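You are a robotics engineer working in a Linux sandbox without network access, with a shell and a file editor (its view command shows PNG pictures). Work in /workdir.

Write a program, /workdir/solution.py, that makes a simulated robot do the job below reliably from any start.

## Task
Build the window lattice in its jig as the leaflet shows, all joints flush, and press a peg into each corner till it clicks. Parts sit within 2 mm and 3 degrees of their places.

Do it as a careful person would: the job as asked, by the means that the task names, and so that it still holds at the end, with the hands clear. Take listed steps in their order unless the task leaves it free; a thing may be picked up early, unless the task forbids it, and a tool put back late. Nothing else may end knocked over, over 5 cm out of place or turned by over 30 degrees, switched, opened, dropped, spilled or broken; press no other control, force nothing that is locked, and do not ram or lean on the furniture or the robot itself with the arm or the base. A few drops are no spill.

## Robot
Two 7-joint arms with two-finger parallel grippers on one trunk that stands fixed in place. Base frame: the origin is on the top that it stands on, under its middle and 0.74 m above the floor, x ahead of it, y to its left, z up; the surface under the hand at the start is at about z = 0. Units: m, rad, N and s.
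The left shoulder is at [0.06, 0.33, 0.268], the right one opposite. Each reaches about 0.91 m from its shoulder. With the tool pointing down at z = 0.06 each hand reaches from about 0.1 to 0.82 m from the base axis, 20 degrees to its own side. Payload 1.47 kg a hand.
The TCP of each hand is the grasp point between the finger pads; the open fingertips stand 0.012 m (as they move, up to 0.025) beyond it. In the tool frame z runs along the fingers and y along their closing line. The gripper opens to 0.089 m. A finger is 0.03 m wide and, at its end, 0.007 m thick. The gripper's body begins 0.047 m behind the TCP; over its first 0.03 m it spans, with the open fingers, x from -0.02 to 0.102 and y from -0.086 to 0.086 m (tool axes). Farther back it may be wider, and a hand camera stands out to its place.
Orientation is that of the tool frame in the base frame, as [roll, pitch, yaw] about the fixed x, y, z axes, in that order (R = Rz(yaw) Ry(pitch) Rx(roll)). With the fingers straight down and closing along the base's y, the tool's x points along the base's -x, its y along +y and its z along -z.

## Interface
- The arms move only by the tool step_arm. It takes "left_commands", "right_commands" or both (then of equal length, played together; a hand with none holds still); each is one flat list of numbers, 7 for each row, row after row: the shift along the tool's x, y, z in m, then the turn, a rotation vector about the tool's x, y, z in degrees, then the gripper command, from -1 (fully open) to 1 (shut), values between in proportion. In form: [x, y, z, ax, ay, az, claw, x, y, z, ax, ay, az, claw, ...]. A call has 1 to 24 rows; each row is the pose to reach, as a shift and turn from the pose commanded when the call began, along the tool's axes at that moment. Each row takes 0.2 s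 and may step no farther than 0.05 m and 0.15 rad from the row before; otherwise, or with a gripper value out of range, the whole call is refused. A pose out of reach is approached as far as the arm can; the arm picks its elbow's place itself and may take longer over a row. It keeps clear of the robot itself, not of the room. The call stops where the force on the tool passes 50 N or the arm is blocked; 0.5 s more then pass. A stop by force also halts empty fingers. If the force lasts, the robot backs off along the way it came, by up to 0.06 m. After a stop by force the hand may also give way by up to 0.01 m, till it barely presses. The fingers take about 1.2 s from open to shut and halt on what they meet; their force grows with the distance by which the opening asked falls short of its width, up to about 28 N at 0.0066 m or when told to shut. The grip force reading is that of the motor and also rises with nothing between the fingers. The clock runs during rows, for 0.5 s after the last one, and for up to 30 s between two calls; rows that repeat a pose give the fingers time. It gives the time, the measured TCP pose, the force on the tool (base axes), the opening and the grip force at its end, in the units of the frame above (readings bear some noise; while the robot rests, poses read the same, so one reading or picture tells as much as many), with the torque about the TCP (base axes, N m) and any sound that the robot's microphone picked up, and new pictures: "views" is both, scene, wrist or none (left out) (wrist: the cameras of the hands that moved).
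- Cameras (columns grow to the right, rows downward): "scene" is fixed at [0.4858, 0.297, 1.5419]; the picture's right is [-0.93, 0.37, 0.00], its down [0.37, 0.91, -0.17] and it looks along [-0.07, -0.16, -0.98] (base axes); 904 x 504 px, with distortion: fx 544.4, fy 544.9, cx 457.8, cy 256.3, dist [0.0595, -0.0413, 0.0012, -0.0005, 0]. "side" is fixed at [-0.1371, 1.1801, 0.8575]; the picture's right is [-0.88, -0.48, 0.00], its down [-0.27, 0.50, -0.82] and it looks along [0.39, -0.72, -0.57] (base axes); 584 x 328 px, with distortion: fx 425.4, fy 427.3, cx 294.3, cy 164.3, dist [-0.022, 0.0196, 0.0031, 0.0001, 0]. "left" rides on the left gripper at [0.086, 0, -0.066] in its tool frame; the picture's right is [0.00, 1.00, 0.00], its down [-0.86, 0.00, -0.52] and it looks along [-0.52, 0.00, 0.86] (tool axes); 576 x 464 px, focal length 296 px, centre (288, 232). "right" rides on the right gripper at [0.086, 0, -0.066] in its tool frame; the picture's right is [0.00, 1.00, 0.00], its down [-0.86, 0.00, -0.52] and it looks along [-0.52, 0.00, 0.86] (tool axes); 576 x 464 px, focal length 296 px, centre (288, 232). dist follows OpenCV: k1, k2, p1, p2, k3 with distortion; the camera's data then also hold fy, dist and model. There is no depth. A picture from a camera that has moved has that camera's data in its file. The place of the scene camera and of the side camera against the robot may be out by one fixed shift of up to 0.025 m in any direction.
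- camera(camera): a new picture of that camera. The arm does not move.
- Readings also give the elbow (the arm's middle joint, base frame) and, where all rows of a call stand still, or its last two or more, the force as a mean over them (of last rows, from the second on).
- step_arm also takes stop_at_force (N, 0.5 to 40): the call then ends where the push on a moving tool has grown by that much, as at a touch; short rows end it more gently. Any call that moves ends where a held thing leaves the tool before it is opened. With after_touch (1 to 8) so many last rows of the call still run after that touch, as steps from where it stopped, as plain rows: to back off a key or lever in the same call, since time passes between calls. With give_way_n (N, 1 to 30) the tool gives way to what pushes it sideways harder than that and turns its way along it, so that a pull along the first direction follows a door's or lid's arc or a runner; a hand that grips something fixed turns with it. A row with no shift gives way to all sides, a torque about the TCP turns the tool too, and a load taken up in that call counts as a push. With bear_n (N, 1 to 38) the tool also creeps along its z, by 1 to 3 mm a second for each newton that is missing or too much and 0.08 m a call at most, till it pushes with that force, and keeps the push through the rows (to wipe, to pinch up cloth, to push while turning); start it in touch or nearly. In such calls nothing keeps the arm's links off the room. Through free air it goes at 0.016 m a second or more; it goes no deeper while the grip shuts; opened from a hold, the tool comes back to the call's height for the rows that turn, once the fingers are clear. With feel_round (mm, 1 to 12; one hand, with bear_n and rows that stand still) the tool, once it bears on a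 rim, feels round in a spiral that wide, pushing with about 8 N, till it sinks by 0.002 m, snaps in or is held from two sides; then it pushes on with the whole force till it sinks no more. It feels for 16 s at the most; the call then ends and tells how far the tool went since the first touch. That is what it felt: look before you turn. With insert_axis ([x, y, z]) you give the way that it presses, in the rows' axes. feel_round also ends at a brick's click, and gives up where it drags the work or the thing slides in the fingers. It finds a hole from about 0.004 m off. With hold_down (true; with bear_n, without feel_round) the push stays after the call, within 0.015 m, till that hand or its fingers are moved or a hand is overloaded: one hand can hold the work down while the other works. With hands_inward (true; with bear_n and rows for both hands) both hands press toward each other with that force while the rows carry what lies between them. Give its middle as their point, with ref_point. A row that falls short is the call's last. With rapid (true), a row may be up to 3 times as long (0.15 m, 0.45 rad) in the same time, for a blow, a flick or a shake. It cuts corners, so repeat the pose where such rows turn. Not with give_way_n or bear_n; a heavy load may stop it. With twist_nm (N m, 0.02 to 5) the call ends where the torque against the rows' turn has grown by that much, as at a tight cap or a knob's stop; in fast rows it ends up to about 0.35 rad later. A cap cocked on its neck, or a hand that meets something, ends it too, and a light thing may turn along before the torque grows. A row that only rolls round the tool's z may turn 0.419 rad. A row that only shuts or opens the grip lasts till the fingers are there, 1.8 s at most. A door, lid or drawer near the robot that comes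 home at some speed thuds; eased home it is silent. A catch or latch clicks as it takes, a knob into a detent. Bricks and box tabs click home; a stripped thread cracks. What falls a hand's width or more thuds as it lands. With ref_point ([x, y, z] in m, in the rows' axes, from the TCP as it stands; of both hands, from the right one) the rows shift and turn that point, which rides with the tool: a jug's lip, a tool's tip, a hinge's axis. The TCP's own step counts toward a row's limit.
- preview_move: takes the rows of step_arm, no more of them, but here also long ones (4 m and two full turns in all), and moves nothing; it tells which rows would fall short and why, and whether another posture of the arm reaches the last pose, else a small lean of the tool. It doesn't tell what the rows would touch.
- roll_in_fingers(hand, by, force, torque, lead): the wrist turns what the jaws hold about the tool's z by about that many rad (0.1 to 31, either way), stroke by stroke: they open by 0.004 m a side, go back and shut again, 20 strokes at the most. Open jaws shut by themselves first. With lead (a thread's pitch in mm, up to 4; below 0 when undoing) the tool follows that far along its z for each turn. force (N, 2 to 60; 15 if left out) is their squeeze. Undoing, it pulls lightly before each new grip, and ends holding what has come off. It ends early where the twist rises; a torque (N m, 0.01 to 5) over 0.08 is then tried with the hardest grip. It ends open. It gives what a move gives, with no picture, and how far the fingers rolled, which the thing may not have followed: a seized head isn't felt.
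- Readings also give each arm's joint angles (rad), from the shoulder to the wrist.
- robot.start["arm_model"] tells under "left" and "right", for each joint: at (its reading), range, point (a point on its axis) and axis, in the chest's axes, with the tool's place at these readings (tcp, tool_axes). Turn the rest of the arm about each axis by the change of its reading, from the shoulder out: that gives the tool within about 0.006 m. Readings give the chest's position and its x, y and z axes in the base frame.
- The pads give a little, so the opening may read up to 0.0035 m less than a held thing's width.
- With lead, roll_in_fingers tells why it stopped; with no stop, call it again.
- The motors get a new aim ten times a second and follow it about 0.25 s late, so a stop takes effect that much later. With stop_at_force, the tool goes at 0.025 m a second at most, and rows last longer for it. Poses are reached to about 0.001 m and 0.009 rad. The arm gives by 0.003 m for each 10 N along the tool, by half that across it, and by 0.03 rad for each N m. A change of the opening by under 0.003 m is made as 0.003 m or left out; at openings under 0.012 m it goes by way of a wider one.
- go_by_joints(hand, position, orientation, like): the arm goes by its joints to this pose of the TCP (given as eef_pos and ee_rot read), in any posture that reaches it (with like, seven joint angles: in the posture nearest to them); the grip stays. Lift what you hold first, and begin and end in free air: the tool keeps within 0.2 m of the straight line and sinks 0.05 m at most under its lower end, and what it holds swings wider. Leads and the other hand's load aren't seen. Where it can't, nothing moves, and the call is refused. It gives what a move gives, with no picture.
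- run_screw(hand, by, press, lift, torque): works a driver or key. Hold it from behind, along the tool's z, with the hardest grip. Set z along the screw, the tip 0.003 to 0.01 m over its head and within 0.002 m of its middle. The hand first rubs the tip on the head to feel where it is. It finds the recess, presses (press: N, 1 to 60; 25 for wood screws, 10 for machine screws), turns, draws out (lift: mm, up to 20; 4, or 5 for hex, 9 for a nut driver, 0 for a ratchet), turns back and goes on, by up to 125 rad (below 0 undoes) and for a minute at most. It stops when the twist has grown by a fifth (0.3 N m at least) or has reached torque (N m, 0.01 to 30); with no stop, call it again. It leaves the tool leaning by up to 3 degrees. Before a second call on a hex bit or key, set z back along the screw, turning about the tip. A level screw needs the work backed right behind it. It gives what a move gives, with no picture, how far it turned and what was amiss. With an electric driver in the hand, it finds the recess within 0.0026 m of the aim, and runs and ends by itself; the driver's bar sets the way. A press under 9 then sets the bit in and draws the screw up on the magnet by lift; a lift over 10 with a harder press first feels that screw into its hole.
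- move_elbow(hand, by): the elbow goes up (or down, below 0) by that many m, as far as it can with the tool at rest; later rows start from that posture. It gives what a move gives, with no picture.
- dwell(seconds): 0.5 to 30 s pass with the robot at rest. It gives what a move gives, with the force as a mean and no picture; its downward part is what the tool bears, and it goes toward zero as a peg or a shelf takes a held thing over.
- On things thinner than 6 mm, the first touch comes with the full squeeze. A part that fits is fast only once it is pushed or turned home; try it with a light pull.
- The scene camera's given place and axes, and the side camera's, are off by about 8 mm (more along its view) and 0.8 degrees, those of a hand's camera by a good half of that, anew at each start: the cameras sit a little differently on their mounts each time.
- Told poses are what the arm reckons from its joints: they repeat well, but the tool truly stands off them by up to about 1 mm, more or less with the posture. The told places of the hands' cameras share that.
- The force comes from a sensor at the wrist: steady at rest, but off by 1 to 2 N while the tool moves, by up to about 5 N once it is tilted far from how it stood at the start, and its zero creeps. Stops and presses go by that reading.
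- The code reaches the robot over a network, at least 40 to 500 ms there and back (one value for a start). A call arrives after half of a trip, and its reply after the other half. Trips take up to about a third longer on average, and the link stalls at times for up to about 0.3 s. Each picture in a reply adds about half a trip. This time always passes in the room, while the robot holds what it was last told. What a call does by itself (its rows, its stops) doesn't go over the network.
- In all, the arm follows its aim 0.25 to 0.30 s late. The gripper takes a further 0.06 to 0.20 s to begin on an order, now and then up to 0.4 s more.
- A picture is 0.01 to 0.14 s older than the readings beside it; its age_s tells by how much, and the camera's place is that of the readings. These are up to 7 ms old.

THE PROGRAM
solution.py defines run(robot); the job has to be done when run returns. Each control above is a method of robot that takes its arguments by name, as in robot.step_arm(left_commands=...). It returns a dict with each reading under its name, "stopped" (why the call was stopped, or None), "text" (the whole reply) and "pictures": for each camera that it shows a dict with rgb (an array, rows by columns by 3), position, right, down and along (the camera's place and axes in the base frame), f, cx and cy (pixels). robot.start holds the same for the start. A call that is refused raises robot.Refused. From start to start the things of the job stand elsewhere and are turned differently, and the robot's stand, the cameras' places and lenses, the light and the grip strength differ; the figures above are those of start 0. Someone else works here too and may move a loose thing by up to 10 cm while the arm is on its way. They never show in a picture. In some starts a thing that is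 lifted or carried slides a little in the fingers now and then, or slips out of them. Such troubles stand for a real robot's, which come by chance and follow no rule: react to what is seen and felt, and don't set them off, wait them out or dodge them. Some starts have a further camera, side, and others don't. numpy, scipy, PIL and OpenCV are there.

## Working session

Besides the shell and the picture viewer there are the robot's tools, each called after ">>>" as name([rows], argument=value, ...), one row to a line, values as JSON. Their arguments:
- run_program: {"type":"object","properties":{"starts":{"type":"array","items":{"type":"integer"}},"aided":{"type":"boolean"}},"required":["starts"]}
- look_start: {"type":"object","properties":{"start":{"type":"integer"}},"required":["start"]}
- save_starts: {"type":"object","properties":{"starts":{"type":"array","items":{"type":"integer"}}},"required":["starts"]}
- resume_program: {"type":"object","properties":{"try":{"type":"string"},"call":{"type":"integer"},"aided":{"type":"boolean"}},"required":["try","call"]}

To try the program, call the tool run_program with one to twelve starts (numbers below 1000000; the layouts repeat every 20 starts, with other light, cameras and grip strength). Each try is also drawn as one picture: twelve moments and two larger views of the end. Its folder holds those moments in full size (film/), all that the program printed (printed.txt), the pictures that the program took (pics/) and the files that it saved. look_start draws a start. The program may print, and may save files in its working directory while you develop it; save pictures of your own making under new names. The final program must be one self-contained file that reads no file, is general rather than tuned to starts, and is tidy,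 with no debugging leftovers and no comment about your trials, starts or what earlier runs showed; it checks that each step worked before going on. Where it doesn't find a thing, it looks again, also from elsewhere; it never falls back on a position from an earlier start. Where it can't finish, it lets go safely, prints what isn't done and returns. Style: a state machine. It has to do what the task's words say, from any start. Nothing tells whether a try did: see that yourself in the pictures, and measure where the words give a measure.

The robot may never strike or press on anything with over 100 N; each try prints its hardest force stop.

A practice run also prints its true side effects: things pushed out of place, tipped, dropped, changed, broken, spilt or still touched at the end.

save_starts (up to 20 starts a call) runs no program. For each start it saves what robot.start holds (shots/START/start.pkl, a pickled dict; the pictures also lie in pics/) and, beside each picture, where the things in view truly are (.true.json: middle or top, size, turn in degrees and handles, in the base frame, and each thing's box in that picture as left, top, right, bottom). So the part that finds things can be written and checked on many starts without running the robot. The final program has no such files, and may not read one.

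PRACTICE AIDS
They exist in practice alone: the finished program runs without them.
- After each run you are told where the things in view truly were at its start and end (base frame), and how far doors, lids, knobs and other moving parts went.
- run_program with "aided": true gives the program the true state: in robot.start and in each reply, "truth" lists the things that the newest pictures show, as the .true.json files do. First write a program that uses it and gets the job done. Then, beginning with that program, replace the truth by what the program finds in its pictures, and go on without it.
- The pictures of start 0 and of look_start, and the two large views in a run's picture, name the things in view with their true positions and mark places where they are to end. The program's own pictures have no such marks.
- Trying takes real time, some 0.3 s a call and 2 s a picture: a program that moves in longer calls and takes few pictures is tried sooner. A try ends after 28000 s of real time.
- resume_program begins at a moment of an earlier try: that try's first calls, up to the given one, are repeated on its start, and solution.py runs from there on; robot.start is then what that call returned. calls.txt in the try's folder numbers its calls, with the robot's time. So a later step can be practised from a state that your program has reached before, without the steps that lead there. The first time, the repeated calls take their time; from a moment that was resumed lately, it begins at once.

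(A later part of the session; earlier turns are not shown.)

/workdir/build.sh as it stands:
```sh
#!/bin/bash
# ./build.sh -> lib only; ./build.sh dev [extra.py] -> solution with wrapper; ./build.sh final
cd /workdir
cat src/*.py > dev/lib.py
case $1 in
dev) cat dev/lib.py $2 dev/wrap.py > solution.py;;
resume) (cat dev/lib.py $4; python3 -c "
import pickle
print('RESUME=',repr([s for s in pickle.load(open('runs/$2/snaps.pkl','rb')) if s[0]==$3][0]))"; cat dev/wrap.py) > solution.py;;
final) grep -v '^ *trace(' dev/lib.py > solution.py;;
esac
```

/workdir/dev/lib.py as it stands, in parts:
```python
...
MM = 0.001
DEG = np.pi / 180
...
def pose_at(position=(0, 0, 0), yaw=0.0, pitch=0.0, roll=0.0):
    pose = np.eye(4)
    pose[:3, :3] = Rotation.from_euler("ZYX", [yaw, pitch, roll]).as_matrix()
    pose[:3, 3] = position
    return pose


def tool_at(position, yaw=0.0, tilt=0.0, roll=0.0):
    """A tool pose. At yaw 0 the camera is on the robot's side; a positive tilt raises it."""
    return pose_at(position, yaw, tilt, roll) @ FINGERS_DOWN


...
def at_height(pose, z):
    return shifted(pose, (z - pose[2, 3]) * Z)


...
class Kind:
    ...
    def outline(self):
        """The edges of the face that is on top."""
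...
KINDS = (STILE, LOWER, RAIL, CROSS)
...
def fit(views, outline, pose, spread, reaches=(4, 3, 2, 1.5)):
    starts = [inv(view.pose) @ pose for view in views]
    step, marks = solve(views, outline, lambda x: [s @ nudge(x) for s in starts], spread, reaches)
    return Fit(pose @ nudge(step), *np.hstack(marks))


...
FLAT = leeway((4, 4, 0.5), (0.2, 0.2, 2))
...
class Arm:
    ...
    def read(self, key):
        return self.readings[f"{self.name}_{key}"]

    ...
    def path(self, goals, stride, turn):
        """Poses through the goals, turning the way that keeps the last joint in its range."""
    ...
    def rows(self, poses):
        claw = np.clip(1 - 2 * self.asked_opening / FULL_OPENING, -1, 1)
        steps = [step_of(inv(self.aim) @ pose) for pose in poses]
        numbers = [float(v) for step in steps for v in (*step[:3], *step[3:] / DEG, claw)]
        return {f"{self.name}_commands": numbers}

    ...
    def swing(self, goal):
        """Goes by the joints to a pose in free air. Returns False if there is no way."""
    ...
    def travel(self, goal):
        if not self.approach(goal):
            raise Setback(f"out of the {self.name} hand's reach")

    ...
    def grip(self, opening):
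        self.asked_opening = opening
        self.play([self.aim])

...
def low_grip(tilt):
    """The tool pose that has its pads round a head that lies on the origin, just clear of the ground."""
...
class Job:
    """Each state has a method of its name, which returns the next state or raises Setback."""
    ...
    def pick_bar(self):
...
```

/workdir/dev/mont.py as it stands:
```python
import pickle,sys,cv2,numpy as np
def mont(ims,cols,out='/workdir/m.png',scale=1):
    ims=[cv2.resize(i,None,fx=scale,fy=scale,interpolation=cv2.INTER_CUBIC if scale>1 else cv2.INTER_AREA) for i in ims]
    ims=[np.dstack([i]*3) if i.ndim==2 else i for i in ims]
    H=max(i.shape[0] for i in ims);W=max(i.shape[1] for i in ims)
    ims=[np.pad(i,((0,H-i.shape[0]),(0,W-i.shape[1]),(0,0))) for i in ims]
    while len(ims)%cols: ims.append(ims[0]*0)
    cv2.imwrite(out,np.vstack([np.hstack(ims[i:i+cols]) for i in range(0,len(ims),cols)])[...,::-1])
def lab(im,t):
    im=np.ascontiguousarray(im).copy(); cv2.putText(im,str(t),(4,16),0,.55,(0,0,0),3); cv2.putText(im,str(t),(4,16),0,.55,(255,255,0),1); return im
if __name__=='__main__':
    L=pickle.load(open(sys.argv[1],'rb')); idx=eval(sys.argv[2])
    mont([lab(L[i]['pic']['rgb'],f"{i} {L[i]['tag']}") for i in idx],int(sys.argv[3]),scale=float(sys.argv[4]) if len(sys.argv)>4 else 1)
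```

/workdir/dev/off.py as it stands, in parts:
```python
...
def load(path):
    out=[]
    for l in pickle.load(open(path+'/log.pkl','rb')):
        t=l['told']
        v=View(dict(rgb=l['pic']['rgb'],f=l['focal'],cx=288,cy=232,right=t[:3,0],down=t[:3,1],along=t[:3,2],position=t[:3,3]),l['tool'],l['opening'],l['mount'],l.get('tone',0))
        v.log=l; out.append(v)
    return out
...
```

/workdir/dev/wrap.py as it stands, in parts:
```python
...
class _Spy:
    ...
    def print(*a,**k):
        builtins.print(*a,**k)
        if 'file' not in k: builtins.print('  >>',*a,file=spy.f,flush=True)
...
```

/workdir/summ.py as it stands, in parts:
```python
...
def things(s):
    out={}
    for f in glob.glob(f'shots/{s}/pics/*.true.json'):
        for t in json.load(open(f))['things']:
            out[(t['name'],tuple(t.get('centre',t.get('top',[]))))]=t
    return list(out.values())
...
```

```bash
cd /workdir && cat src/g_job.py
```

```text
# ---------------------------------------------------------------- the state machine

CARRY_HEIGHT = 0.062
SETBACKS_PER_PART = 8


class State(Enum):
    FIND_JIG = auto()
    CALIBRATE = auto()
    CHOOSE = auto()
    FIND_BAR = auto()
    PICK_BAR = auto()
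    TURN_BAR = auto()
    CARRY_BAR = auto()
    SEAT_BAR = auto()
    PRESS_BAR = auto()
    FIND_PEG = auto()
    LAY_OUT_PEG = auto()
    CHECK_PEG = auto()
    PICK_PEG = auto()
    CARRY_PEG = auto()
    SET_PEG = auto()
    PRESS_PEG = auto()
    RECOVER = auto()
    FINISH = auto()


class Job:
    """Each state has a method of its name, which returns the next state or raises Setback."""

    def __init__(self, robot):
        self.robot = robot
        readings = dict(robot.start)
        self.left, self.right = (Arm(robot, name, readings) for name in ("left", "right"))
        self.arm = self.left
        self.state = State.FIND_JIG
        self.centre = (self.left.pose + self.right.pose)[:3, 3] * (0.5, 0.5, 0)
        self.bars_to_lay = [(kind, offset) for kind in KINDS for offset in kind.seats]
        self.laid = []
        self.corners_to_peg = list(product(STILE.seats, RAIL.seats))
        self.part = None  # the Sighting of the part in work
        self.views = []  # the close views of it
        self.held = None  # its pose in the tool's frame while it is gripped
        self.goal = None  # a bar's seat in the jig's frame
        self.bench = None  # where pegs are laid out
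        self.tried = []  # poses of parts and grips that have come to nothing
        self.setbacks = 0

    def run(self):
        while self.state is not None:
            trace("STATE", self.state.name)
            try:
                self.state = getattr(self, self.state.name.lower())()
            except (Setback, self.robot.Refused) as setback:
                print(f"{self.state.name}: {setback}")
                self.setbacks += 1
                self.state = State.FINISH if self.state is State.RECOVER else State.RECOVER

    @property
    def kind(self):
        return self.bars_to_lay[0][0]

    @property
    def corner(self):
        y, x = self.corners_to_peg[0]
        return np.array([x, y, LATTICE_TOP])

    def use(self, arm):
        if arm is not self.arm:
            self.arm.park()
            self.arm = arm

    def survey(self, aside):
        """A view from high up, that far to the arm's side of the jig."""
        side = self.arm.side
        eye = (0.35 + 0.03 * (self.setbacks % 3), self.centre[1] + side * aside, 0.45)
        self.arm.travel(eye_at(eye, side * 90 * DEG, 22 * DEG))
        return self.arm.look()

    def look_closely(self, target, height, yaws):
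        """Takes two views of the target, apart along the first yaw that is in reach, if any is."""
        arm = self.arm
        toward_room = X * np.sign(self.centre[0] + 0.03 - target[0])
        for retreat, yaw in product((0, 0.04, 0.08, 0.12), yaws):
            above = pose_at(target * (1, 1, 0) + retreat * toward_room, yaw)
            first, second = (eye_at(apply(above, (height * out, 0, height)), yaw, tilt * DEG)
                             for out, tilt in ((0.18, 33), (-0.22, 15)))
            if arm.approach(first, second):
                self.views = [arm.look()]
                arm.move(second)
                self.views.append(arm.look())
                return True
        return False

    def tries_at(self, pose):
        return sum(np.less(gap(pose, other), (6 * MM, 15 * DEG)).all() for other in self.tried)

    def check_grip(self, width):
        if abs(self.arm.opening - width) > 3.5 * MM:
            raise Setback("the fingers don't hold the part")

    def let_go(self):
        self.arm.grip(self.arm.opening + 7 * MM)
        self.arm.trust_reading(1)
        self.held = None

    def part_done(self):
        self.setbacks, self.tried = 0, []
        return State.CHOOSE

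    # the jig

    def find_jig(self):
        if self.setbacks:
            views = [self.survey(aside) for aside in (0.25, 0)]
        else:
            views = [View(picture) for picture in self.robot.start["pictures"].values()]
        rough = spot_jig(views)
        if rough is None:
            raise Setback("the jig wasn't found")
        self.centre = rough[:3, 3]
        return State.CALIBRATE

    def calibrate(self):
        """One arm looks at the jig from four sides and touches its plate."""
        self.use(self.right if self.right.jig is None else self.left)
        arm, views = self.arm, []
        arm.table_tone = table_tone(self.survey(0.33))
        height = 0.3 + 0.015 * (self.setbacks % 4)
        for yaw, tilt, aside in ((0, 20, 0.05), (90, 20, 0), (180, 15, 0.09), (180, 15, -0.09)):
            yaw, tilt = arm.side * yaw * DEG, tilt * DEG
            arm.travel(eye_at(apply(pose_at(self.centre, yaw), (-0.05, arm.side * aside, height)), yaw, tilt))
            views.append(arm.look())
        result = calibrate(views)
        if result is None:
            raise Setback("the jig wasn't made out")
        mount, jig = result
        trace("jig", jig[:3, 3] / MM, angles_of(jig) / DEG, "mount", step_of(mount) / MM)
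        arm.grip(0)
        arm.move(jig @ tool_at((0, 0, PLATE_TOP + FINGER_REACH + 0.01), np.pi))
        if not arm.feel(-0.02 * Z, 4):
            raise Setback("the jig's plate wasn't felt")
        error = arm.pose[2, 3] - PLATE_TOP - FINGER_REACH
        trace("height error", error / MM)
        arm.height_error += error
        arm.aim = shifted(arm.aim, -error * Z)
        arm.mount, arm.jig, self.centre = mount, jig, jig[:3, 3]
        return self.part_done()

    def choose(self):
        if self.left.jig is None:
            return State.FIND_JIG if self.setbacks else State.CALIBRATE
        if self.bars_to_lay:
            self.use(self.right if self.kind.upper else self.left)
            return State.FIND_BAR
        if self.corners_to_peg:
            self.use(self.left)
            return State.FIND_PEG
        return State.FINISH

    # the bars

    def is_built_in(self, pose):
        """Whether a bar seen at that pose is one that was laid, or one of the jig's combs."""
        pose = inv(self.arm.jig) @ pose
        fixed = [kind.seat(offset) for kind, offset in self.laid] + [RAIL.seat(s * 0.138) for s in (1, -1)]
        return any(same_bar(pose, other) for other in fixed) and pose[2, 3] < LATTICE_TOP

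    def find_bar(self):
        """Finds the loose bar nearest to the jig. After a setback, it may lie on the jig itself."""
        arm, kind = self.arm, self.kind
        searches = [(0.4, 0.08)] * bool(self.setbacks) + list(product((0.7, 0.4), (0.33, 0.48)))
        for least, aside in searches:
            view = self.survey(aside)
            bars = [make_out_bar([view], kind, stripe, view.eye) for stripe in stripes(view, kind)
                    if in_the_open(apply(stripe, [-0.04 * X, 0.04 * X]), arm.jig).any()]
            trace("survey", *(f"{bar.pose[:3, 3] / MM} {bar.mark:.2f}/{bar.kind.turns}" for bar in bars))
            bars = [bar for bar in bars if bar.mark > least and not self.is_built_in(bar.pose)]
            for bar in sorted(bars, key=lambda bar: abs(bar.pose[1, 3] - self.centre[1])):
                yaw = wrap(angles_of(bar.pose)[0] + 90 * DEG, arm.side * 110 * DEG, np.pi)
                if self.look_closely(bar.pose[:3, 3], 0.275, (yaw, yaw + np.pi)):
                    self.part = make_out_bar(self.views, kind, bar.pose, view.eye)
                    trace("fine", self.part.pose[:3, 3] / MM, angles_of(self.part.pose) / DEG, self.part.mark, self.part.kind.turns)
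                    if self.part.mark > 0.6 and not self.is_built_in(self.part.pose):
                        return State.PICK_BAR
        raise Setback(f"no {kind.name} was found")

    def pick_bar(self):
        arm, kind = self.arm, self.part.kind
        width = 2 * kind.half_size[1]
        for grip, bar in sorted(bar_grips(arm, self.part), key=lambda option: self.tries_at(option[0])):
            above, near = (grip @ pose_at(-distance * Z) for distance in (0.09, 0.025))
            if arm.approach(above, grip, opening=width + 9 * MM + 0.015 * gap(bar, self.part.pose)[1]):
                break
        else:
            raise Setback(f"the {kind.name} is out of reach")
        self.tried.append(grip)
        if arm.feel(0.065 * grip[:3, 2], 4):
            raise Setback(f"something is in the way above the {kind.name}")
        check = fit([arm.look()], kind.outline, self.part.pose, FLAT / 3, (6, 4, 3, 2))
        trace("check", step_of(inv(self.part.pose) @ check.pose) / MM, check.support)
        if check.support < 0.5:
            raise Setback(f"the {kind.name} is no longer where it was")
        arm.settle(near)
        if arm.feel(0.025 * grip[:3, 2], 4):
            if gap(arm.pose, grip)[0] > kind.grip_depth - 8 * MM:
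                raise Setback(f"the fingers met something beside the {kind.name}")
            arm.move(arm.aim @ pose_at(-1.5 * MM * Z))
        arm.grip(0)
        self.held = inv(arm.pose) @ bar @ pose_at(roll=kind.turns * 90 * DEG)
        self.check_grip(width)
        self.tried.pop()
        return State.TURN_BAR if kind.turns else State.CARRY_BAR

    def turn_bar(self):
        """Gives a toppled bar a quarter turn: the hands lean apart and one passes it to the other."""
        giver, taker = self.arm, self.left if self.arm is self.right else self.right
        lean = pose_at(roll=-giver.side * 45 * DEG)
        # The bar's top has to face the hand that takes it. Upside down, it is passed twice.
        facing = round(self.held[1, 2] * giver.side)
        yaw = 0 if facing < 0 else np.pi
        along = -0.075 if not facing else -0.027 if self.kind.upper else -0.044
        level = tool_at((0, 0, 0), yaw)
        level = shifted(level, -apply(level, self.held[:3, 3]))
        place = pose_at((self.centre[0] + 0.015, 0, 0.11))
        take = place @ inv(lean) @ pose_at(yaw=yaw + np.pi) @ grip_on(self.kind, along)
        giver.move(at_height(giver.aim, (place @ level)[2, 3]), place @ level, speed=0.1)
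        giver.straighten()
        giver.move(place @ lean @ level, speed=0.1)
        if not taker.approach(take @ pose_at(-0.06 * Z), take, opening=0.05) or taker.feel(0.06 * take[:3, 2], 6):
            taker.park()
            raise Setback(f"the other hand can't take the {self.kind.name}")
        taker.grip(0)
        if taker.opening < 8 * MM:
            taker.park()
            raise Setback(f"the other hand missed the {self.kind.name}")
        self.arm, self.held = taker, inv(take) @ place @ lean @ level @ self.held
        giver.grip(0.045)
        giver.move(giver.aim @ pose_at(-0.06 * Z))
        giver.park()
        taker.move(place @ lean @ inv(place) @ take, speed=0.1)
        return State.CARRY_BAR if self.held[2, 2] < -0.5 else State.TURN_BAR

    def carry_bar(self):
        """Carries the bar low, turns it beside the jig and brings it over its seat."""
        arm, tool = self.arm, inv(self.held)
        seats = [self.kind.seat(self.bars_to_lay[0][1]) @ pose_at(yaw=turn) for turn in (0, np.pi)]
        self.goal = min(seats, key=lambda seat: gap(arm.aim, arm.jig @ seat @ tool)[1]
                        + 0.3 * arm.twist(arm.jig @ seat @ tool) ** 2)
        lifted = shifted(arm.aim @ self.held, 0.02 * Z)
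        height = max(lifted[2, 3], CARRY_HEIGHT)
        seat = at_height(arm.jig @ self.goal, CARRY_HEIGHT)
        yaw, aside = angles_of(lifted)[0], lifted[1, 3] - self.centre[1]
        abreast, beside = (self.centre + (0, y, height) for y in (aside, np.clip(aside, -0.28, 0.28)))
        way_out = [at_height(lifted, height), pose_at(abreast, *angles_of(lifted)), pose_at(beside, yaw)]
        way_in = [pose_at(beside, angles_of(seat)[0]), shifted(seat, (beside - seat[:3, 3]) * Y), seat]
        arm.move(*(bar @ tool for bar in way_out), speed=0.1)
        arm.straighten()
        arm.move(*(bar @ tool for bar in way_in), speed=0.1)
        self.check_grip(2 * self.kind.half_width)
        return State.SEAT_BAR

    def seat_bar(self):
        arm, kind = self.arm, self.kind
        view = arm.look()
        bar = fit_held_bar(view, kind, view.tool @ self.held)
        jig = refit_jig(view, arm.jig, self.laid, [(kind, bar.pose)])
        trace("held", step_of(inv(view.tool @ self.held) @ bar.pose) / MM, bar.support, "jig", step_of(inv(arm.jig @ self.goal) @ jig.pose @ self.goal) / MM, jig.support)
        self.held = inv(view.tool) @ bar.pose
        seated = (jig.pose if jig.support > 0.6 else arm.jig) @ self.goal @ inv(self.held)
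        rise = (LATTICE_TOP if kind.upper else COMB_TOP) - PLATE_TOP + 5 * MM
        arm.move(at_height(seated, arm.aim[2, 3]), shifted(seated, rise * Z), speed=0.05)
        arm.settle(shifted(seated, rise * Z))
        arm.feel(-(rise + 3 * MM) * Z, 8)
        trace("proud", step_of(inv(seated) @ arm.pose) / MM)
        if arm.pose[2, 3] - seated[2, 3] > 5.5 * MM:
            arm.play([arm.aim] * 2, bear_n=8, feel_round=6)
            trace("felt", step_of(inv(seated) @ arm.pose) / MM)
        self.let_go()
        return State.PRESS_BAR

    def press_bar(self):
        """Presses near both ends of the bar with shut fingers, and measures that it is flush."""
        arm = self.arm
        flush = LATTICE_TOP + FINGER_REACH
        arm.rise(flush + 0.02)
        arm.asked_opening = 0
        yaw = wrap(angles_of(self.goal)[0], yaw_of(arm.aim), np.pi)
        for along in (0.082, -0.082):
            above = at_height(arm.jig @ tool_at(apply(self.goal, along * X), yaw), flush + 0.025)
            arm.move(at_height(arm.aim, above[2, 3]), above)
            arm.feel(-0.035 * Z, 15)
            if MM < arm.pose[2, 3] - flush < 9 * MM:
                arm.press(35, lambda: arm.pose[2, 3] - flush < 0.5 * MM)
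            trace("pressed", (arm.pose[2, 3] - flush) / MM)
            if not -2 * MM < arm.pose[2, 3] - flush < MM:
                raise Setback(f"the {self.kind.name} isn't flush")
        self.laid.append(self.bars_to_lay.pop(0))
        return self.part_done()

    # the pegs

    def examine_peg(self, spot, eye):
        """Looks closely at a spot. Returns whether a peg is there."""
        if not self.look_closely(spot, 0.19, np.array([90, 45, 135, 180, 270, 315]) * DEG):
            return False
        self.part = make_out_peg(self.views, spot, eye)
        trace("peg", self.part.pose[:3, 3] / MM, angles_of(self.part.pose) / DEG, self.part.mark)
        return self.part.mark > 0.7

    def choose_bench(self, view):
        """A bare place beside the jig with room for the slanted hand; the peg's tip faces the jig."""
        places = [pose_at(self.centre + (x, y, HEAD_RADIUS), -90 * DEG)
                  for x in (0.06, 0.03, 0.09, 0, -0.03, -0.06) for y in (0.23, 0.2, 0.26)]
        floor = level_grid((-0.13, -0.05), (0.04, 0.05), -HEAD_RADIUS, 4 * MM).reshape(-1, 3)
        self.bench = min(places, key=lambda place: round(clutter([view], apply(place, floor)), 2))

    def find_peg(self):
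        """Finds the loose peg nearest to the jig."""
        for least, aside in product((0.82, 0.6), (0.33, 0.48, 0.08)):
            view = self.survey(aside)
            if aside == 0.33:
                self.choose_bench(view)
            pegs = [make_out_peg([view], spot, view.eye) for spot in dark_spots(view)
                    if spot[0] > 0 and in_the_open(spot, self.arm.jig)
                    and abs(spot - self.centre)[:2].max() > JIG_HALF[1]]
            pegs.sort(key=lambda peg: -peg.mark)
            trace("survey", *(f"{peg.pose[:3, 3] / MM} {peg.mark:.2f}" for peg in pegs[:6]))
            spots = [peg.pose[:3, 3] for peg in pegs[:5] if peg.mark > least]
            for spot in sorted(spots, key=lambda s: self.tries_at(pose_at(s)) + norm(s - self.bench[:3, 3])):
                self.tried.append(pose_at(spot))
                if self.examine_peg(spot, view.eye):
                    return State.PICK_PEG if self.part.pose[2, 0] < -0.98 else State.LAY_OUT_PEG
        raise Setback("no peg was found")

    def take_peg(self, grips):
        """Closes the fingers on the peg with the first of the grips that is in reach."""
        arm = self.arm
        for grip, width in sorted(grips, key=lambda option: self.tries_at(option[0])):
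            above = shifted(grip, 0.045 * Z)
            if arm.approach(above, grip, opening=width + 8 * MM):
                break
        else:
            raise Setback("the peg is out of reach")
        self.tried.append(grip)
        view = arm.look()
        check = fit([view], peg_outline, self.part.pose, leeway(1, (0.1, 0.5, 2)), (6, 4, 3, 2))
        trace("check", step_of(inv(self.part.pose) @ check.pose) / MM, check.support, peg_mark(view, check.pose))
        if peg_mark(view, check.pose) < 0.4:
            raise Setback("the peg is no longer where it was")
        arm.settle(above)
        if arm.feel(-0.045 * Z, 4):
            if arm.pose[2, 3] - grip[2, 3] > 3 * MM:
                raise Setback("the fingers met something beside the peg")
            arm.move(shifted(arm.aim, 1.2 * MM * Z))
        arm.grip(0)
        self.held = inv(arm.pose) @ self.part.pose
        self.held[1, 3] *= width > 2 * HEAD_RADIUS
        self.check_grip(width)
        self.tried.pop()

    def lay_out_peg(self):
        """Lays the peg on the bench: the right way round, if the hand could take it from straight above."""
        arm, peg = self.arm, self.part.pose
        self.take_peg(peg_grips(arm, peg, self.views))
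        tilt = PEG_TILT if peg[2, 0] > 0.9 else tilt_of(arm.aim)
        yaw = yaw_of(arm.aim) + angles_of(self.bench)[0] - angles_of(peg)[0]
        down = tool_at((0, 0, 0), yaw if abs(tilt) < 0.1 else np.sign(tilt) * 90 * DEG, tilt)
        down = shifted(down, self.bench[:3, 3] - apply(down, self.held[:3, 3]))
        lifted, above = shifted(arm.aim, 0.05 * Z), shifted(down, 0.05 * Z)
        outward = (lifted[:3, 3] - arm.shoulder) * (1, 1, 0)
        clear = shifted(lifted, unit(outward + 0.1 * X) * max(0.3 - norm(outward), 0))
        arm.move(lifted, clear, tool_at(clear[:3, 3], yaw_of(clear)), speed=0.12)
        arm.straighten()
        arm.move(tool_at(above[:3, 3], yaw_of(above)), above, shifted(down, 0.016 * Z), speed=0.12)
        arm.feel(-0.02 * Z, 3)
        self.let_go()
        return State.CHECK_PEG

    def check_peg(self):
        if not self.examine_peg(self.bench[:3, 3], self.bench[:3, 3] + Z):
            raise Setback("the peg isn't where it was laid")
        if gap(self.part.pose, self.bench)[1] < 30 * DEG:
            return State.PICK_PEG
        self.tried.append(self.bench)
        if self.tries_at(self.bench) % 3 == 0:
            raise Setback("the peg won't lie the right way round")
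        return State.LAY_OUT_PEG

    def pick_peg(self):
        """Takes the peg by its head in such a way that the hand can hold it tip down."""
        peg = self.part.pose
        if peg[2, 0] < -0.98:
            self.take_peg(peg_grips(self.arm, peg, self.views))
        else:
            grip = pose_at((*peg[:2, 3], 0), angles_of(peg)[0] + np.pi) @ low_grip(PEG_TILT)
            self.take_peg([(grip, 2 * HEAD_RADIUS)])
        return State.CARRY_PEG

    def peg_upright(self, tip, yaw):
        """The tool pose that holds the peg tip down, with its tip at that place."""
        axis = self.held[:3, 0]
        tool = tool_at((0, 0, 0), yaw, -np.arctan2(axis[0], axis[2]))
        return shifted(tool, tip - apply(tool @ self.held, PEG_TIP * X))

    def carry_peg(self):
        """Turns the peg upright over the bench and carries it along a rail to its corner."""
        arm = self.arm
        arm.move(shifted(arm.aim, 0.06 * Z), speed=0.1)
        hole = self.corner + 0.02 * Z
        tips = [(*self.bench[:2, 3], hole[2]), *apply(arm.jig, [(hole[0], max(STILE.seats), hole[2]), hole])]
        for yaw in (90, 45, 20, 135, 180, 270):
            way = [self.peg_upright(tip, yaw * DEG) for tip in tips]
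            if all(map(arm.suits, way)) and arm.can_reach(*way, shifted(way[-1], -0.035 * Z)):
                arm.move(*way, speed=0.15)
                self.check_grip(2 * HEAD_RADIUS)
                return State.SET_PEG
        raise Setback("the corner is out of reach")

    def set_peg(self):
        arm = self.arm
        view = arm.look()
        peg = fit([view], peg_outline, view.tool @ self.held, leeway((2, 0.5, 0.3), (0.1, 0.5, 0.5)), (8, 5, 3, 2))
        jig = refit_jig(view, arm.jig, self.laid)
        trace("held", step_of(inv(view.tool @ self.held) @ peg.pose) / MM, peg.support, "jig", (apply(jig.pose, self.corner) - apply(arm.jig, self.corner)) / MM, jig.support)
        self.held = inv(view.tool) @ peg.pose
        entry = self.peg_upright(apply(jig.pose, self.corner), yaw_of(arm.aim))
        for offset in ((0, 0), (2, 0), (-2, 0), (0, 2), (0, -2), (4, 0), (-4, 0)):
            above = shifted(entry, apply(pose_at(yaw=yaw_of(entry)), (*offset, 4)) * MM)
            arm.move(at_height(arm.aim, above[2, 3]), above, speed=0.05)
            arm.settle(above)
            arm.feel(-0.015 * Z, 4)
            self.check_grip(2 * HEAD_RADIUS)
            trace("depth", offset, (entry[2, 3] - arm.pose[2, 3]) / MM)
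            if entry[2, 3] - arm.pose[2, 3] > 6 * MM:
                self.let_go()
                trace("look", arm.look().opening)
                return State.PRESS_PEG
        raise Setback("the peg doesn't find its hole")

    def press_peg(self):
        """Presses on the peg's head with shut fingers till it clicks."""
        arm = self.arm
        home = apply(arm.jig, self.corner + (PEG_SHOULDER - PEG_CROWN + FINGER_REACH) * Z)
        above = tool_at(home + 0.025 * Z, yaw_of(arm.aim))
        arm.move(at_height(arm.aim, above[2, 3]), speed=0.08)
        arm.asked_opening, arm.heard = 0, ""
        arm.move(above)
        if not arm.feel(-0.03 * Z, 4):
            raise Setback("the peg isn't in its hole")
        trace("touched", (arm.pose[2, 3] - home[2]) / MM)
        arm.press(41, arm.heard_click)
        trace("pressed", (arm.pose[2, 3] - home[2]) / MM, arm.heard_click())
        if arm.heard_click() or abs(arm.pose[2, 3] - home[2]) < MM:
            self.corners_to_peg.pop(0)
            return self.part_done()
        self.setbacks += 1
        return State.PRESS_PEG if self.setbacks < SETBACKS_PER_PART else State.FINISH

    # setbacks and the end

    def recover(self):
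        """Sets down whatever is held and clears the hand, so that the part can be looked for afresh."""
        arm = self.arm
        trace("look", arm.look().opening)
        if self.held is not None:
            if arm.opening > 5 * MM:
                with suppress(Setback):
                    arm.feel(-arm.aim[2, 3] * Z, 3)
            self.let_go()
        arm.rise(TRAVEL_HEIGHT)
        trace("look", arm.look().opening)
        return State.CHOOSE if self.setbacks < SETBACKS_PER_PART else State.FINISH

    def finish(self):
        for arm in (self.arm, self.left if self.arm is self.right else self.right):
            try:
                arm.park()
            except (Setback, self.robot.Refused) as setback:
                print(f"FINISH: {setback}")
        undone = [f"the {kind.name} at {offset / MM:+.0f} mm" for kind, offset in self.bars_to_lay]
        undone += [f"the peg at ({x / MM:+.0f}, {y / MM:+.0f}) mm" for y, x in self.corners_to_peg]
        print("Not done: " + ", ".join(undone) if undone else "The lattice is built and pegged.")


def run(robot):
    Job(robot).run()
```

```bash
cd /workdir && cat dev/wrap.py dev/off.py dev/ed.py summ.py tr.sh; ls dev runs | head -120
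```

```text
# ---- development wrapper
import io as _io, pickle as _pickle, traceback as _tb, sys as _sys
np.set_printoptions(suppress=True,precision=2,linewidth=200)
class _Spy:
    def __init__(s,robot):
        s._r=robot; s.start=robot.start; s.Refused=robot.Refused; s.log=[]; s.n=0; s.views=[]; s.f=open('trace.txt','w'); s.truth=None
    def __getattr__(s,name):
        fn=getattr(s._r,name)
        def call(**kw):
            r=fn(**kw); s.n+=1
            fr=_sys._getframe(1); names=[]
            while fr and len(names)<5: names.append(fr.f_code.co_name); fr=fr.f_back
            who='<'.join(n for n in names if n not in('play','run','_run','_look'))
            if r.get('truth'): s.truth=r['truth']
            h='left' if 'left_commands' in kw or kw.get('hand')=='left' else 'right'
            if h+'_eef_pos' in r:
                extra=[l for l in r['text'].split('\n') if not l.startswith(('t:','left_','right_','chest')) and 'joints allow' not in l and 'stops so far' not in l]
                a=angles_of(pose_at((0,0,0),*r[h+'_ee_rot'][::-1])@FINGERS_DOWN)/DEG
                print(s.n,who,h[0],r['t'],np.round(np.array(r[h+'_eef_pos'])*1e3,1).tolist(),np.round(a,1).tolist(),'F',r[h+'_force'],r[h+'_ft_torque'],'w',r[h+'_gripper_width'],r[h+'_finger_force'],'q',np.round(r[h+'_joint angles'],1).tolist(),{k:v for k,v in kw.items() if 'commands' not in k} or '',' '.join(extra).replace('the force on the tool changed by as much as was asked','force').split('; the commanded')[0],file=s.f,flush=True)
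            else: print(s.n,who,name,kw.get('camera',''),f'view {len(s.views)}' if name=='camera' else r['text'],file=s.f,flush=True)
            s.who=who
            return r
        return call
_run=run
def _ids(spy,j): return {**{c.__name__:c for c in (Sighting,View,Kind,Fit)},'robot':spy,'L':j.left,'R':j.right,**{k.name:k for k in KINDS},**{s.name:s for s in State}}
def run(robot):
    spy=_Spy(robot); look=Arm.look
    def _look(self):
        v=look(self)
        spy.views.append(dict(tag=f'{spy.n} {spy.who}',cam=self.name,pic=dict(rgb=np.uint8(v.rgb)),told=v.told,mount=self.mount,tool=v.tool,opening=v.opening,focal=v.focal,truth=spy.truth,jig=getattr(self,'jig',None),dz=self.height_error,tone=self.table_tone))
        return v
    Arm.look=_look
    global print
    import builtins
    def print(*a,**k):
        builtins.print(*a,**k)
        if 'file' not in k: builtins.print('  >>',*a,file=spy.f,flush=True)
    snaps=[]
    def _trace(*a):
        builtins.print('  ..',*[round(float(x),2) if isinstance(x,(float,np.floating)) else x for x in a],*([f'@{spy.n}'] if a[0]=='STATE' else []),file=spy.f,flush=True)
        if a[0]=='STATE':
            try:
                j=_sys._getframe(1).f_locals['self']; b=_io.BytesIO(); pk=_pickle.Pickler(b); ids={id(v):k for k,v in _ids(spy,j).items()}; pk.persistent_id=lambda o: ids.get(id(o))
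                pk.dump(({k:v for k,v in j.__dict__.items() if k!='views'},{k:v for k,v in j.left.__dict__.items() if k not in('readings','heard')},{k:v for k,v in j.right.__dict__.items() if k not in('readings','heard')})); snaps.append((spy.n,a[1],b.getvalue()))
            except Exception as e: builtins.print('snap failed',e,file=spy.f)
    globals()['trace']=_trace
    try:
        if 'RESUME' in globals():
            spy.n,name,blob=RESUME; j=Job(spy); up=_pickle.Unpickler(_io.BytesIO(blob)); up.persistent_load=_ids(spy,j).get
            for o,d in zip((j,j.left,j.right),up.load()): o.__dict__.update(d)
            j.state=State[name]
            experiment(j) if 'experiment' in globals() else j.run()
        else: _run(spy)
    finally:
        _pickle.dump(snaps,open('snaps.pkl','wb'))
        _pickle.dump(spy.views,open('log.pkl','wb')); Arm.look=look
import os,sys,glob,pickle,time
os.system('/workdir/build.sh')
import lib
from lib import *
from mont import mont,lab
lib.trace=lambda *a:None
np.set_printoptions(suppress=True,precision=2,linewidth=200)
def load(path):
    out=[]
    for l in pickle.load(open(path+'/log.pkl','rb')):
        t=l['told']
        v=View(dict(rgb=l['pic']['rgb'],f=l['focal'],cx=288,cy=232,right=t[:3,0],down=t[:3,1],along=t[:3,2],position=t[:3,3]),l['tool'],l['opening'],l['mount'],l.get('tone',0))
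        v.log=l; out.append(v)
    return out
def P(p): return np.r_[p[:3,3]*1e3,angles_of(p)/DEG]
def draw(v,items,scale=1.5,crop=None,txt=None):
    im=cv2.resize(np.uint8(v.rgb),None,fx=scale,fy=scale,interpolation=cv2.INTER_CUBIC)
    for it in items:
        pts,ok=it if isinstance(it,tuple) else (it,np.ones(len(it)))
        for u,o in zip(v.project(pts),ok):
            if abs(u).max()<2000: cv2.circle(im,tuple(np.int32(((u+.5)*scale-.5)*16)),18,(0,80,255) if o else (255,0,255),-1,cv2.LINE_AA,4)
    if crop is not None:
        c,r=crop; c=np.int32(v.project(np.array(c))*scale); im=np.pad(im,((r,r),(r,r),(0,0)))[max(c[1],0):max(c[1],0)+2*r,max(c[0],0):max(c[0],0)+2*r]
    return lab(im,v.log['tag'] if txt is None else txt)
KN={'lattice stile':STILE,'lower lattice bar':LOWER,'lattice rail':RAIL,'cross lattice bar':CROSS}
class F:
    def __init__(s,p): s.p='/workdir/'+p; s.s=open(s.p).read()
    def rep(s,a,b):
        assert s.s.count(a)==1,(s.s.count(a),a)
        s.s=s.s.replace(a,b); s.save()
    def between(s,a,b,new):
        i=s.s.index(a); j=s.s.index(b,i) if b else len(s.s); s.s=s.s[:i]+new+s.s[j:]; s.save()
    def save(s): open(s.p,'w').write(s.s)
import json,glob,pickle,sys
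def things(s):
    out={}
    for f in glob.glob(f'shots/{s}/pics/*.true.json'):
        for t in json.load(open(f))['things']:
            out[(t['name'],tuple(t.get('centre',t.get('top',[]))))]=t
    return list(out.values())
if __name__=='__main__':
  for s in map(int,sys.argv[1:]):
    print('start',s)
    for t in sorted(things(s),key=lambda t:t['centre'][1]):
        print('  ',t['name'][:13].ljust(13),*t['centre'],'|',*t['size'],'|',t['yaw'],t['tilt'],{k:v for k,v in t.items() if k not in('name','centre','size','yaw','tilt','foot_top_z','box')} or '')
#!/bin/bash
# tr.sh RUN PATTERN before after [width] [count]
grep -m${6:-1} -B$3 -A$4 -- "$2" /workdir/runs/$1/trace.txt | sed "s/{'hand[^}]*}//; s/\] \[[^]]*\] w /] w /; s/ q \[[^]]*\]//; s/<<genexpr>//; s/{'stop_at_force': /{/; s/ (left hand)//; s/ (right hand)//; s/preview_move //" | grep -v "every row is in reach" | cut -c1-${5:-200}
dev:
base.py
base2.py
e1.py
e2.py
e3.py
e4.py
e5.py
ed.py
g1.pkl
geo0.py
geo1.py
geo2.py
lib.py
mont.py
off.py
t1.py
t2.py
t3.py
t4.py
t5.py
t6.py
t7.py
t8.py
t9.py
wrap.py
x_base.py
x_post.py

runs:
002_start3
003_start3
005_start40
005_start41
005_start44
005_start48
005_start50
005_start52
005_start54
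006_start3
007_start0
007_start1
007_start2
008_start0
009_start0
010_start2
010_start3
010_start4
010_start5
010_start6
010_start7
010_start8
010_start9
011_start0
011_start4
011_start5
011_start9
012_start0
012_start9
013_start0
014_start1
014_start2
014_start3
014_start4
014_start5
014_start6
015_start1
015_start10
015_start15
015_start2
015_start3
015_start4
015_start7
015_start8
016_start2
```

```bash
cd /workdir && python3 summ.py 2 && cat dev/x_base.py && cat runs/015_start2/printed.txt | head -40; python3 - <<'E'
import summ,numpy as np
for s in range(20):
    ts=summ.things(s)
    pegs=[t for t in ts if 'peg' in t['name'] and 'stand' not in t['name']]
    jig=[t for t in ts if 'jig' in t['name']][0]
    print(s,jig['centre'],jig['yaw'],len(pegs),[(t['centre'][0],t['centre'][1],round(float(np.hypot(*t['centre'][:2])),3),t['yaw'],t['tilt']) for t in pegs])
E
```

```text
start 2
   cross lattice 0.291 -0.478 0.011 | 0.272 0.012 0.022 | -6.0 0 
   cross lattice 0.385 -0.415 0.011 | 0.272 0.012 0.022 | -1.0 0 
   cross lattice 0.385 -0.374 0.011 | 0.272 0.012 0.022 | -1.0 0 
   cross lattice 0.375 -0.322 0.011 | 0.272 0.012 0.022 | -2.0 0 
   lattice rail  0.506 -0.279 0.011 | 0.272 0.022 0.022 | -177.0 0 
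   lattice rail  0.304 -0.209 0.011 | 0.272 0.022 0.022 | -8.0 0 
   lattice stile 0.283 0.153 0.011 | 0.276 0.022 0.022 | -179.0 0 
   lattice stile 0.328 0.212 0.011 | 0.276 0.022 0.022 | 3.0 0 
   lower lattice 0.324 0.27 0.011 | 0.276 0.012 0.022 | 0.0 0 
   lower lattice 0.392 0.315 0.011 | 0.276 0.012 0.022 | -2.0 0 
   corner peg    0.162 0.333 0.008 | 0.016 0.016 0.033 | 126.0 90 
   lower lattice 0.335 0.36 0.011 | 0.276 0.012 0.022 | 2.0 0 
   corner peg    0.604 0.384 0.008 | 0.016 0.016 0.033 | 104.0 90 
   peg stand     0.373 0.402 0.011 | 0.032 0.15 0.022 | -90.0 0 
   corner peg    0.509 0.41 0.008 | 0.016 0.016 0.033 | 112.0 90 
   corner peg    0.27 0.493 0.008 | 0.016 0.016 0.033 | 61.0 90 

def run(robot):
    j=Job(robot); a=j.left
    j.right.travel(tool_at(j.right.shoulder+(0.08,-0.3,0.08),-210*DEG))
    a.grip(0.04)
    for tilt in (-30,-22,0,30,45,57,66,72):
        row=''
        for yaw in (12,20,30,45,60,75,90,105,120,135,150,180):
            g=lambda r: pose_at((0.06+r,0.33,0),yaw*DEG)@low_grip(tilt*DEG)
            best=0
            if a.suits(g(0.19)) and a.swing(at_height(g(0.19),0.18)):
                for r in (0.19,0.17,0.15,0.13,0.12,0.11,0.1,0.09):
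                    if not a.can_reach(at_height(g(r),0.18),g(r)): break
                    best=r*(1 if a.suits(g(r)) else -1)
            row+=f'{best*100:5.0f}'
        print(f'{tilt:4d}',row)
LAY_OUT_PEG: the peg is out of reach
LAY_OUT_PEG: the peg is out of reach
LAY_OUT_PEG: the peg is out of reach
LAY_OUT_PEG: the peg is out of reach
LAY_OUT_PEG: the peg is out of reach
LAY_OUT_PEG: the peg is out of reach
LAY_OUT_PEG: the peg is out of reach
LAY_OUT_PEG: the peg is out of reach
LAY_OUT_PEG: the peg is out of reach
Not done: the peg at (-112, +110) mmTraceback (most recent call last):
  File "<stdin>", line 5, in <module>
IndexError: list index out of range
```

View /workdir/runs/015_start2/film.png

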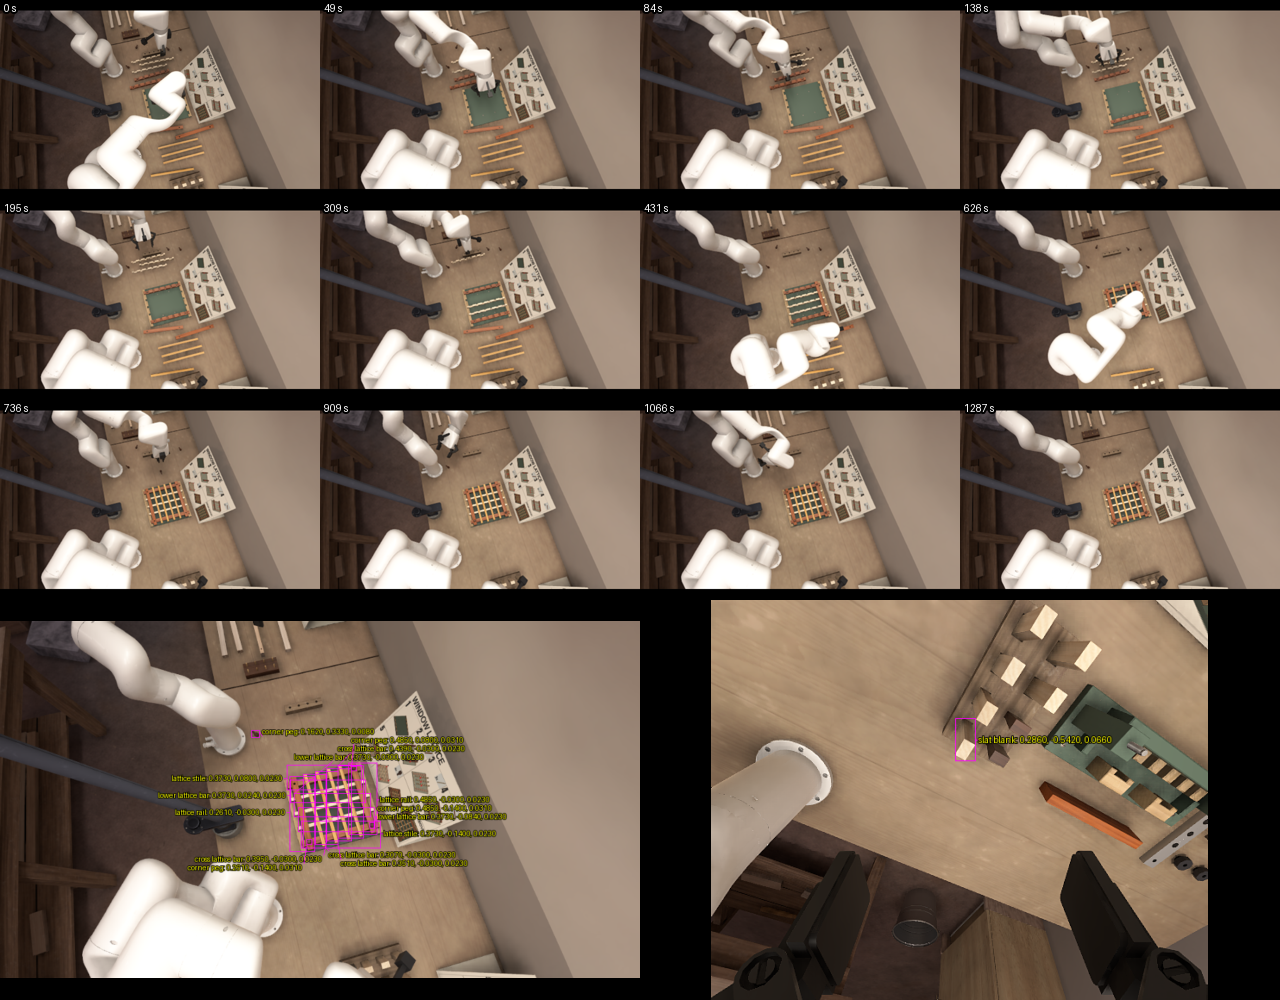

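```bash
cd /workdir && cat > dev/x_base2.py <<'E'

def run(robot):
    j=Job(robot); a=j.left
    j.right.travel(tool_at(j.right.shoulder+(0.08,-0.3,0.08),-210*DEG))
    for opening in (0.024,0.041):
      a.grip(opening)
      for tilt in (30,45,57,66,74):
        row=''; why=set()
        for yaw in (0,20,36,45,54,70,90):
            g=lambda r: pose_at((0.06+r,0.33,0),yaw*DEG)@low_grip(tilt*DEG)
            best=0
            if a.swing(at_height(g(0.15),0.18)):
                lo,hi=0.08,0.16
                for _ in range(6):
                    r=(lo+hi)/2
                    t=robot.preview_move(**a.rows(a.path([g(0.15),g(r)],0.1,0.6)))['text']
                    if 'fall short' in t: lo=r; why.add(t[-110:])
                    else: hi=r
                best=hi
            row+=f'{best*1000:5.0f}'
        print(opening,f'{tilt:4d}',row,list(why)[:1])
E
./build.sh dev dev/x_base2.py
```

```text
(no output)
```

>>> run_program(starts=[2], aided=true)

```text
start 2: the program ran to its end; ended at 187 s after 495 calls; force stops 0; side effects: none; picture: runs/017_start2/film.png
truly, at the start (base frame, m): lattice stile middle [0.283, 0.153, 0.011], turned -179.0 degrees; lower lattice bar middle [0.324, 0.27, 0.011], turned 0.0 degrees; lower lattice bar middle [0.392, 0.315, 0.011], turned -2.0 degrees; lower lattice bar middle [0.335, 0.36, 0.011], turned 2.0 degrees; lattice stile middle [0.328, 0.212, 0.011], turned 3.0 degrees; lattice rail middle [0.304, -0.209, 0.011], turned -8.0 degrees; cross lattice bar middle [0.375, -0.322, 0.011], turned -2.0 degrees; cross lattice bar middle [0.385, -0.374, 0.011], turned -1.0 degrees; cross lattice bar middle [0.385, -0.415, 0.011], turned -1.0 degrees; cross lattice bar middle [0.291, -0.478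, 0.011], turned -6.0 degrees; lattice rail middle [0.506, -0.279, 0.011], turned -177.0 degrees; corner peg middle [0.162, 0.333, 0.008], turned 126.0 degrees; corner peg middle [0.509, 0.41, 0.008], turned 112.0 degrees; corner peg middle [0.604, 0.384, 0.008], turned 104.0 degrees; corner peg middle [0.27, 0.493, 0.008], turned 61.0 degrees; peg stand middle [0.373, 0.402, 0.011], turned -90.0 degrees
truly, at the end (base frame, m): lattice stile middle [0.283, 0.153, 0.011], turned -179.0 degrees; lower lattice bar middle [0.324, 0.27, 0.011], turned 0.0 degrees; lower lattice bar middle [0.392, 0.315, 0.011], turned -2.0 degrees; lower lattice bar middle [0.335, 0.36, 0.011], turned 2.0 degrees; lattice stile middle [0.328, 0.212, 0.011], turned 3.0 degrees; lattice rail middle [0.304, -0.209, 0.011], turned -8.0 degrees; cross lattice bar middle [0.375, -0.322, 0.011], turned -2.0 degrees; cross lattice bar middle [0.385, -0.374, 0.011], turned -1.0 degrees; cross lattice bar middle [0.385, -0.415, 0.011], turned -1.0 degrees; cross lattice bar middle [0.291, -0.478, 0.011], turned -6.0 degrees; lattice rail middle [0.506, -0.279, 0.011], turned -177.0 degrees; corner peg middle [0.162, 0.333, 0.008], turned 126.0 degrees; corner peg middle [0.509, 0.41, 0.008], turned 112.0 degrees; corner peg middle [0.604, 0.384, 0.008], turned 104.0 degrees; corner peg middle [0.27, 0.493, 0.008], turned 61.0 degrees; peg stand middle [0.373, 0.402, 0.011], turned -90.0 degrees
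0.024   30   116  118  112  105  108  121  143 ["rm would meet the robot's body; short by 0.01 m and 0.0 rad; no clear posture reaches the last pose from here)"]
0.024   45    89   95   99  100  103  104  135 ["m would meet the robot's body; short by 0.008 m and 0.0 rad; no clear posture reaches the last pose from here)"]
0.024   57    86   91   96   99  100  103  128 ['aches the last pose from here; it does with the tool turned by [0.087, -0.192, 0.157] rad about the base axes)']
0.024   66    85   90   95   98   99  101  120 ['eaches the last pose from here; it does with the tool turned by [-0.07, -0.07, 0.244] rad about the base axes)']
0.024   74    84   90   95   96   99  100  112 ['ches the last pose from here; it does with the tool turned by [0.052, -0.192, -0.175] rad about the base axes)']
0.041   30   116  118  112  108  110  124  160 ["m would meet the robot's body; short by 0.008 m and 0.0 rad; no clear posture reaches the last pose from here)"]
0.041   45    86   96  103  105  108  112  140 ["m would meet the robot's body; short by 0.008 m and 0.0 rad; no clear posture reaches the last pose from here)"]
0.041   57    84   92  100  103  105  109  130 ['ches the last pose from here; it does with the tool turned by [0.192, -0.087, -0.157] rad about the base axes)']
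0.041   66    82   91   99  103  104  108  121 ["m would meet the robot's body; short by 0.008 m and 0.0 rad; no clear posture reaches the last pose from here)"]
0.041   74    81   90   98  103  104  108  114 ['aches the last pose from here; it does with the tool turned by [0.157, -0.105, 0.175] rad about the base axes)']
```

```bash
cd /workdir/dev && cat > t10.py <<'E'
from off import *
import re
for run in sorted(glob.glob('/workdir/runs/01[45]_*')):
    vs=load(run); tr=open(run+'/trace.txt').read().split('\n')
    fine=None; row=[]; nlaid=0; order=[k for k in KINDS for _ in k.seats]
    for i,l in enumerate(tr):
        m=re.match(r'  \.\. fine \[(.*?)\] \[(.*?)\]',l)
        if m: fine=pose_at(np.fromstring(m[1],sep=' ')*MM,*np.fromstring(m[2],sep=' ')*DEG)
        if 'STATE CHOOSE' in l and 'pressed' in tr[i-1]: nlaid+=1
        m=re.match(r'\d+ look<pick_bar.*view (\d+)',l)
        if m:
            k=order[nlaid]; v=vs[int(m[1])]
            c=fit([v],k.outline,fine,FLAT/3,(6,4,3,2)); ac=abs(k.outline[:,1,0])<0.9
            row.append(f'{k.name[0]}{c.support:.2f}:{c.matched[ac].sum()}/{c.seen[ac].sum()}')
    print(run[-11:],*row)
E
python3 t10.py
```

```text
/014_start1 s0.06:6/41 s0.96:37/41 s0.92:34/41 s0.90:32/41 l0.94:18/21 l0.94:18/21 l0.94:17/21 l0.94:16/21 r1.00:31/31 r0.99:29/31 c0.98:6/6 c0.99:6/6 c1.00:6/6 c0.98:6/6
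/014_start2 s0.91:31/41 s0.95:37/41 l0.83:9/21 l0.85:10/21 l0.96:15/18 l0.99:21/21 r0.94:24/31
/014_start3 s0.93:30/35 s0.98:34/35 l0.93:15/18 l0.85:7/18 l0.94:15/18 r0.96:29/31 r0.98:28/31 c0.97:0/0 c0.01:0/0 c0.97:0/0 c0.97:0/0 c0.95:1/1
/014_start4 s0.87:29/41 s0.98:41/41 l0.96:20/21 l0.85:11/21 l0.98:19/21 r0.98:20/20 r0.99:19/20 r0.02:0/20 r0.99:19/20 c0.98:0/0 c0.99:0/0 c1.00:0/0 c1.00:0/0 c0.99:0/0 c0.95:0/0
/014_start5 s0.91:26/35 s0.80:16/35 l0.96:17/18 l0.96:15/18 l1.00:18/18 r0.98:30/31 r1.00:31/31 c0.99:0/0 c1.00:0/0 c0.96:0/0 c0.99:2/2
/014_start6 s0.94:29/35 s0.89:26/35 l0.94:15/18 l0.94:13/18 l0.96:15/18 r1.00:31/31 r0.94:23/31 c0.98:6/6 c1.00:4/4 c1.00:6/6 c0.96:6/6
/015_start1 s0.98:39/41 s0.99:40/41 s0.81:16/35 l0.88:15/21 l0.87:12/21 l0.89:13/21 r0.94:25/31 r0.99:30/31 c0.99:6/6 c0.99:6/6 c1.00:6/6 c1.00:6/6 c0.98:6/6
015_start10 s0.98:33/35 s0.99:34/35 l0.96:15/18 l0.99:18/18 l0.98:17/18 r0.99:31/31 r1.00:31/31 c0.98:6/6 c1.00:6/6 c0.98:6/6 c0.99:6/6 c0.97:6/6 c0.95:3/6 c0.94:5/6
015_start15 s0.99:40/41 s0.96:38/41 l0.97:18/21 l0.97:18/21 l0.99:20/21 r0.99:31/31 r0.99:25/26 c1.00:0/0 c1.00:0/0 c1.00:0/0 c0.98:0/0
/015_start2 s0.95:37/42 s0.79:19/41 l0.82:6/21 l0.90:13/21 l0.85:9/21 r0.98:28/31 r1.00:21/21 c1.00:6/6 c1.00:6/6 c0.99:6/6 c0.96:6/6
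/015_start3 s0.95:31/35 s0.96:31/35 l0.95:16/18 l0.96:18/18 l0.07:6/18 l1.00:18/18 r0.99:31/31 r0.96:29/31 c0.92:0/0 c1.00:0/0 c0.98:0/0 c0.98:0/0 c0.99:0/0
/015_start4 s0.05:2/35 s0.96:37/41 s0.93:36/41 l0.94:17/21 l0.23:7/18 l0.98:21/21 l0.89:14/21 r0.99:20/20 r1.00:20/20 c0.98:0/0 c1.00:0/0 c0.97:0/0 c0.99:0/0
/015_start7 s0.58:21/41 s0.96:37/41 s0.96:38/41 l0.97:19/21 l0.94:21/24 l0.94:18/21 r0.99:31/31 r0.98:31/31 c0.99:0/0 c1.00:0/0 c0.97:0/0 c0.98:4/4
/015_start8 s0.73:14/41 s0.76:17/41 l1.00:21/21 l0.94:16/21 l0.88:13/21 r0.99:30/31 r1.00:31/31 c0.99:6/6 c1.00:6/6 c0.95:0/6 c1.00:6/6 c0.98:6/6
```

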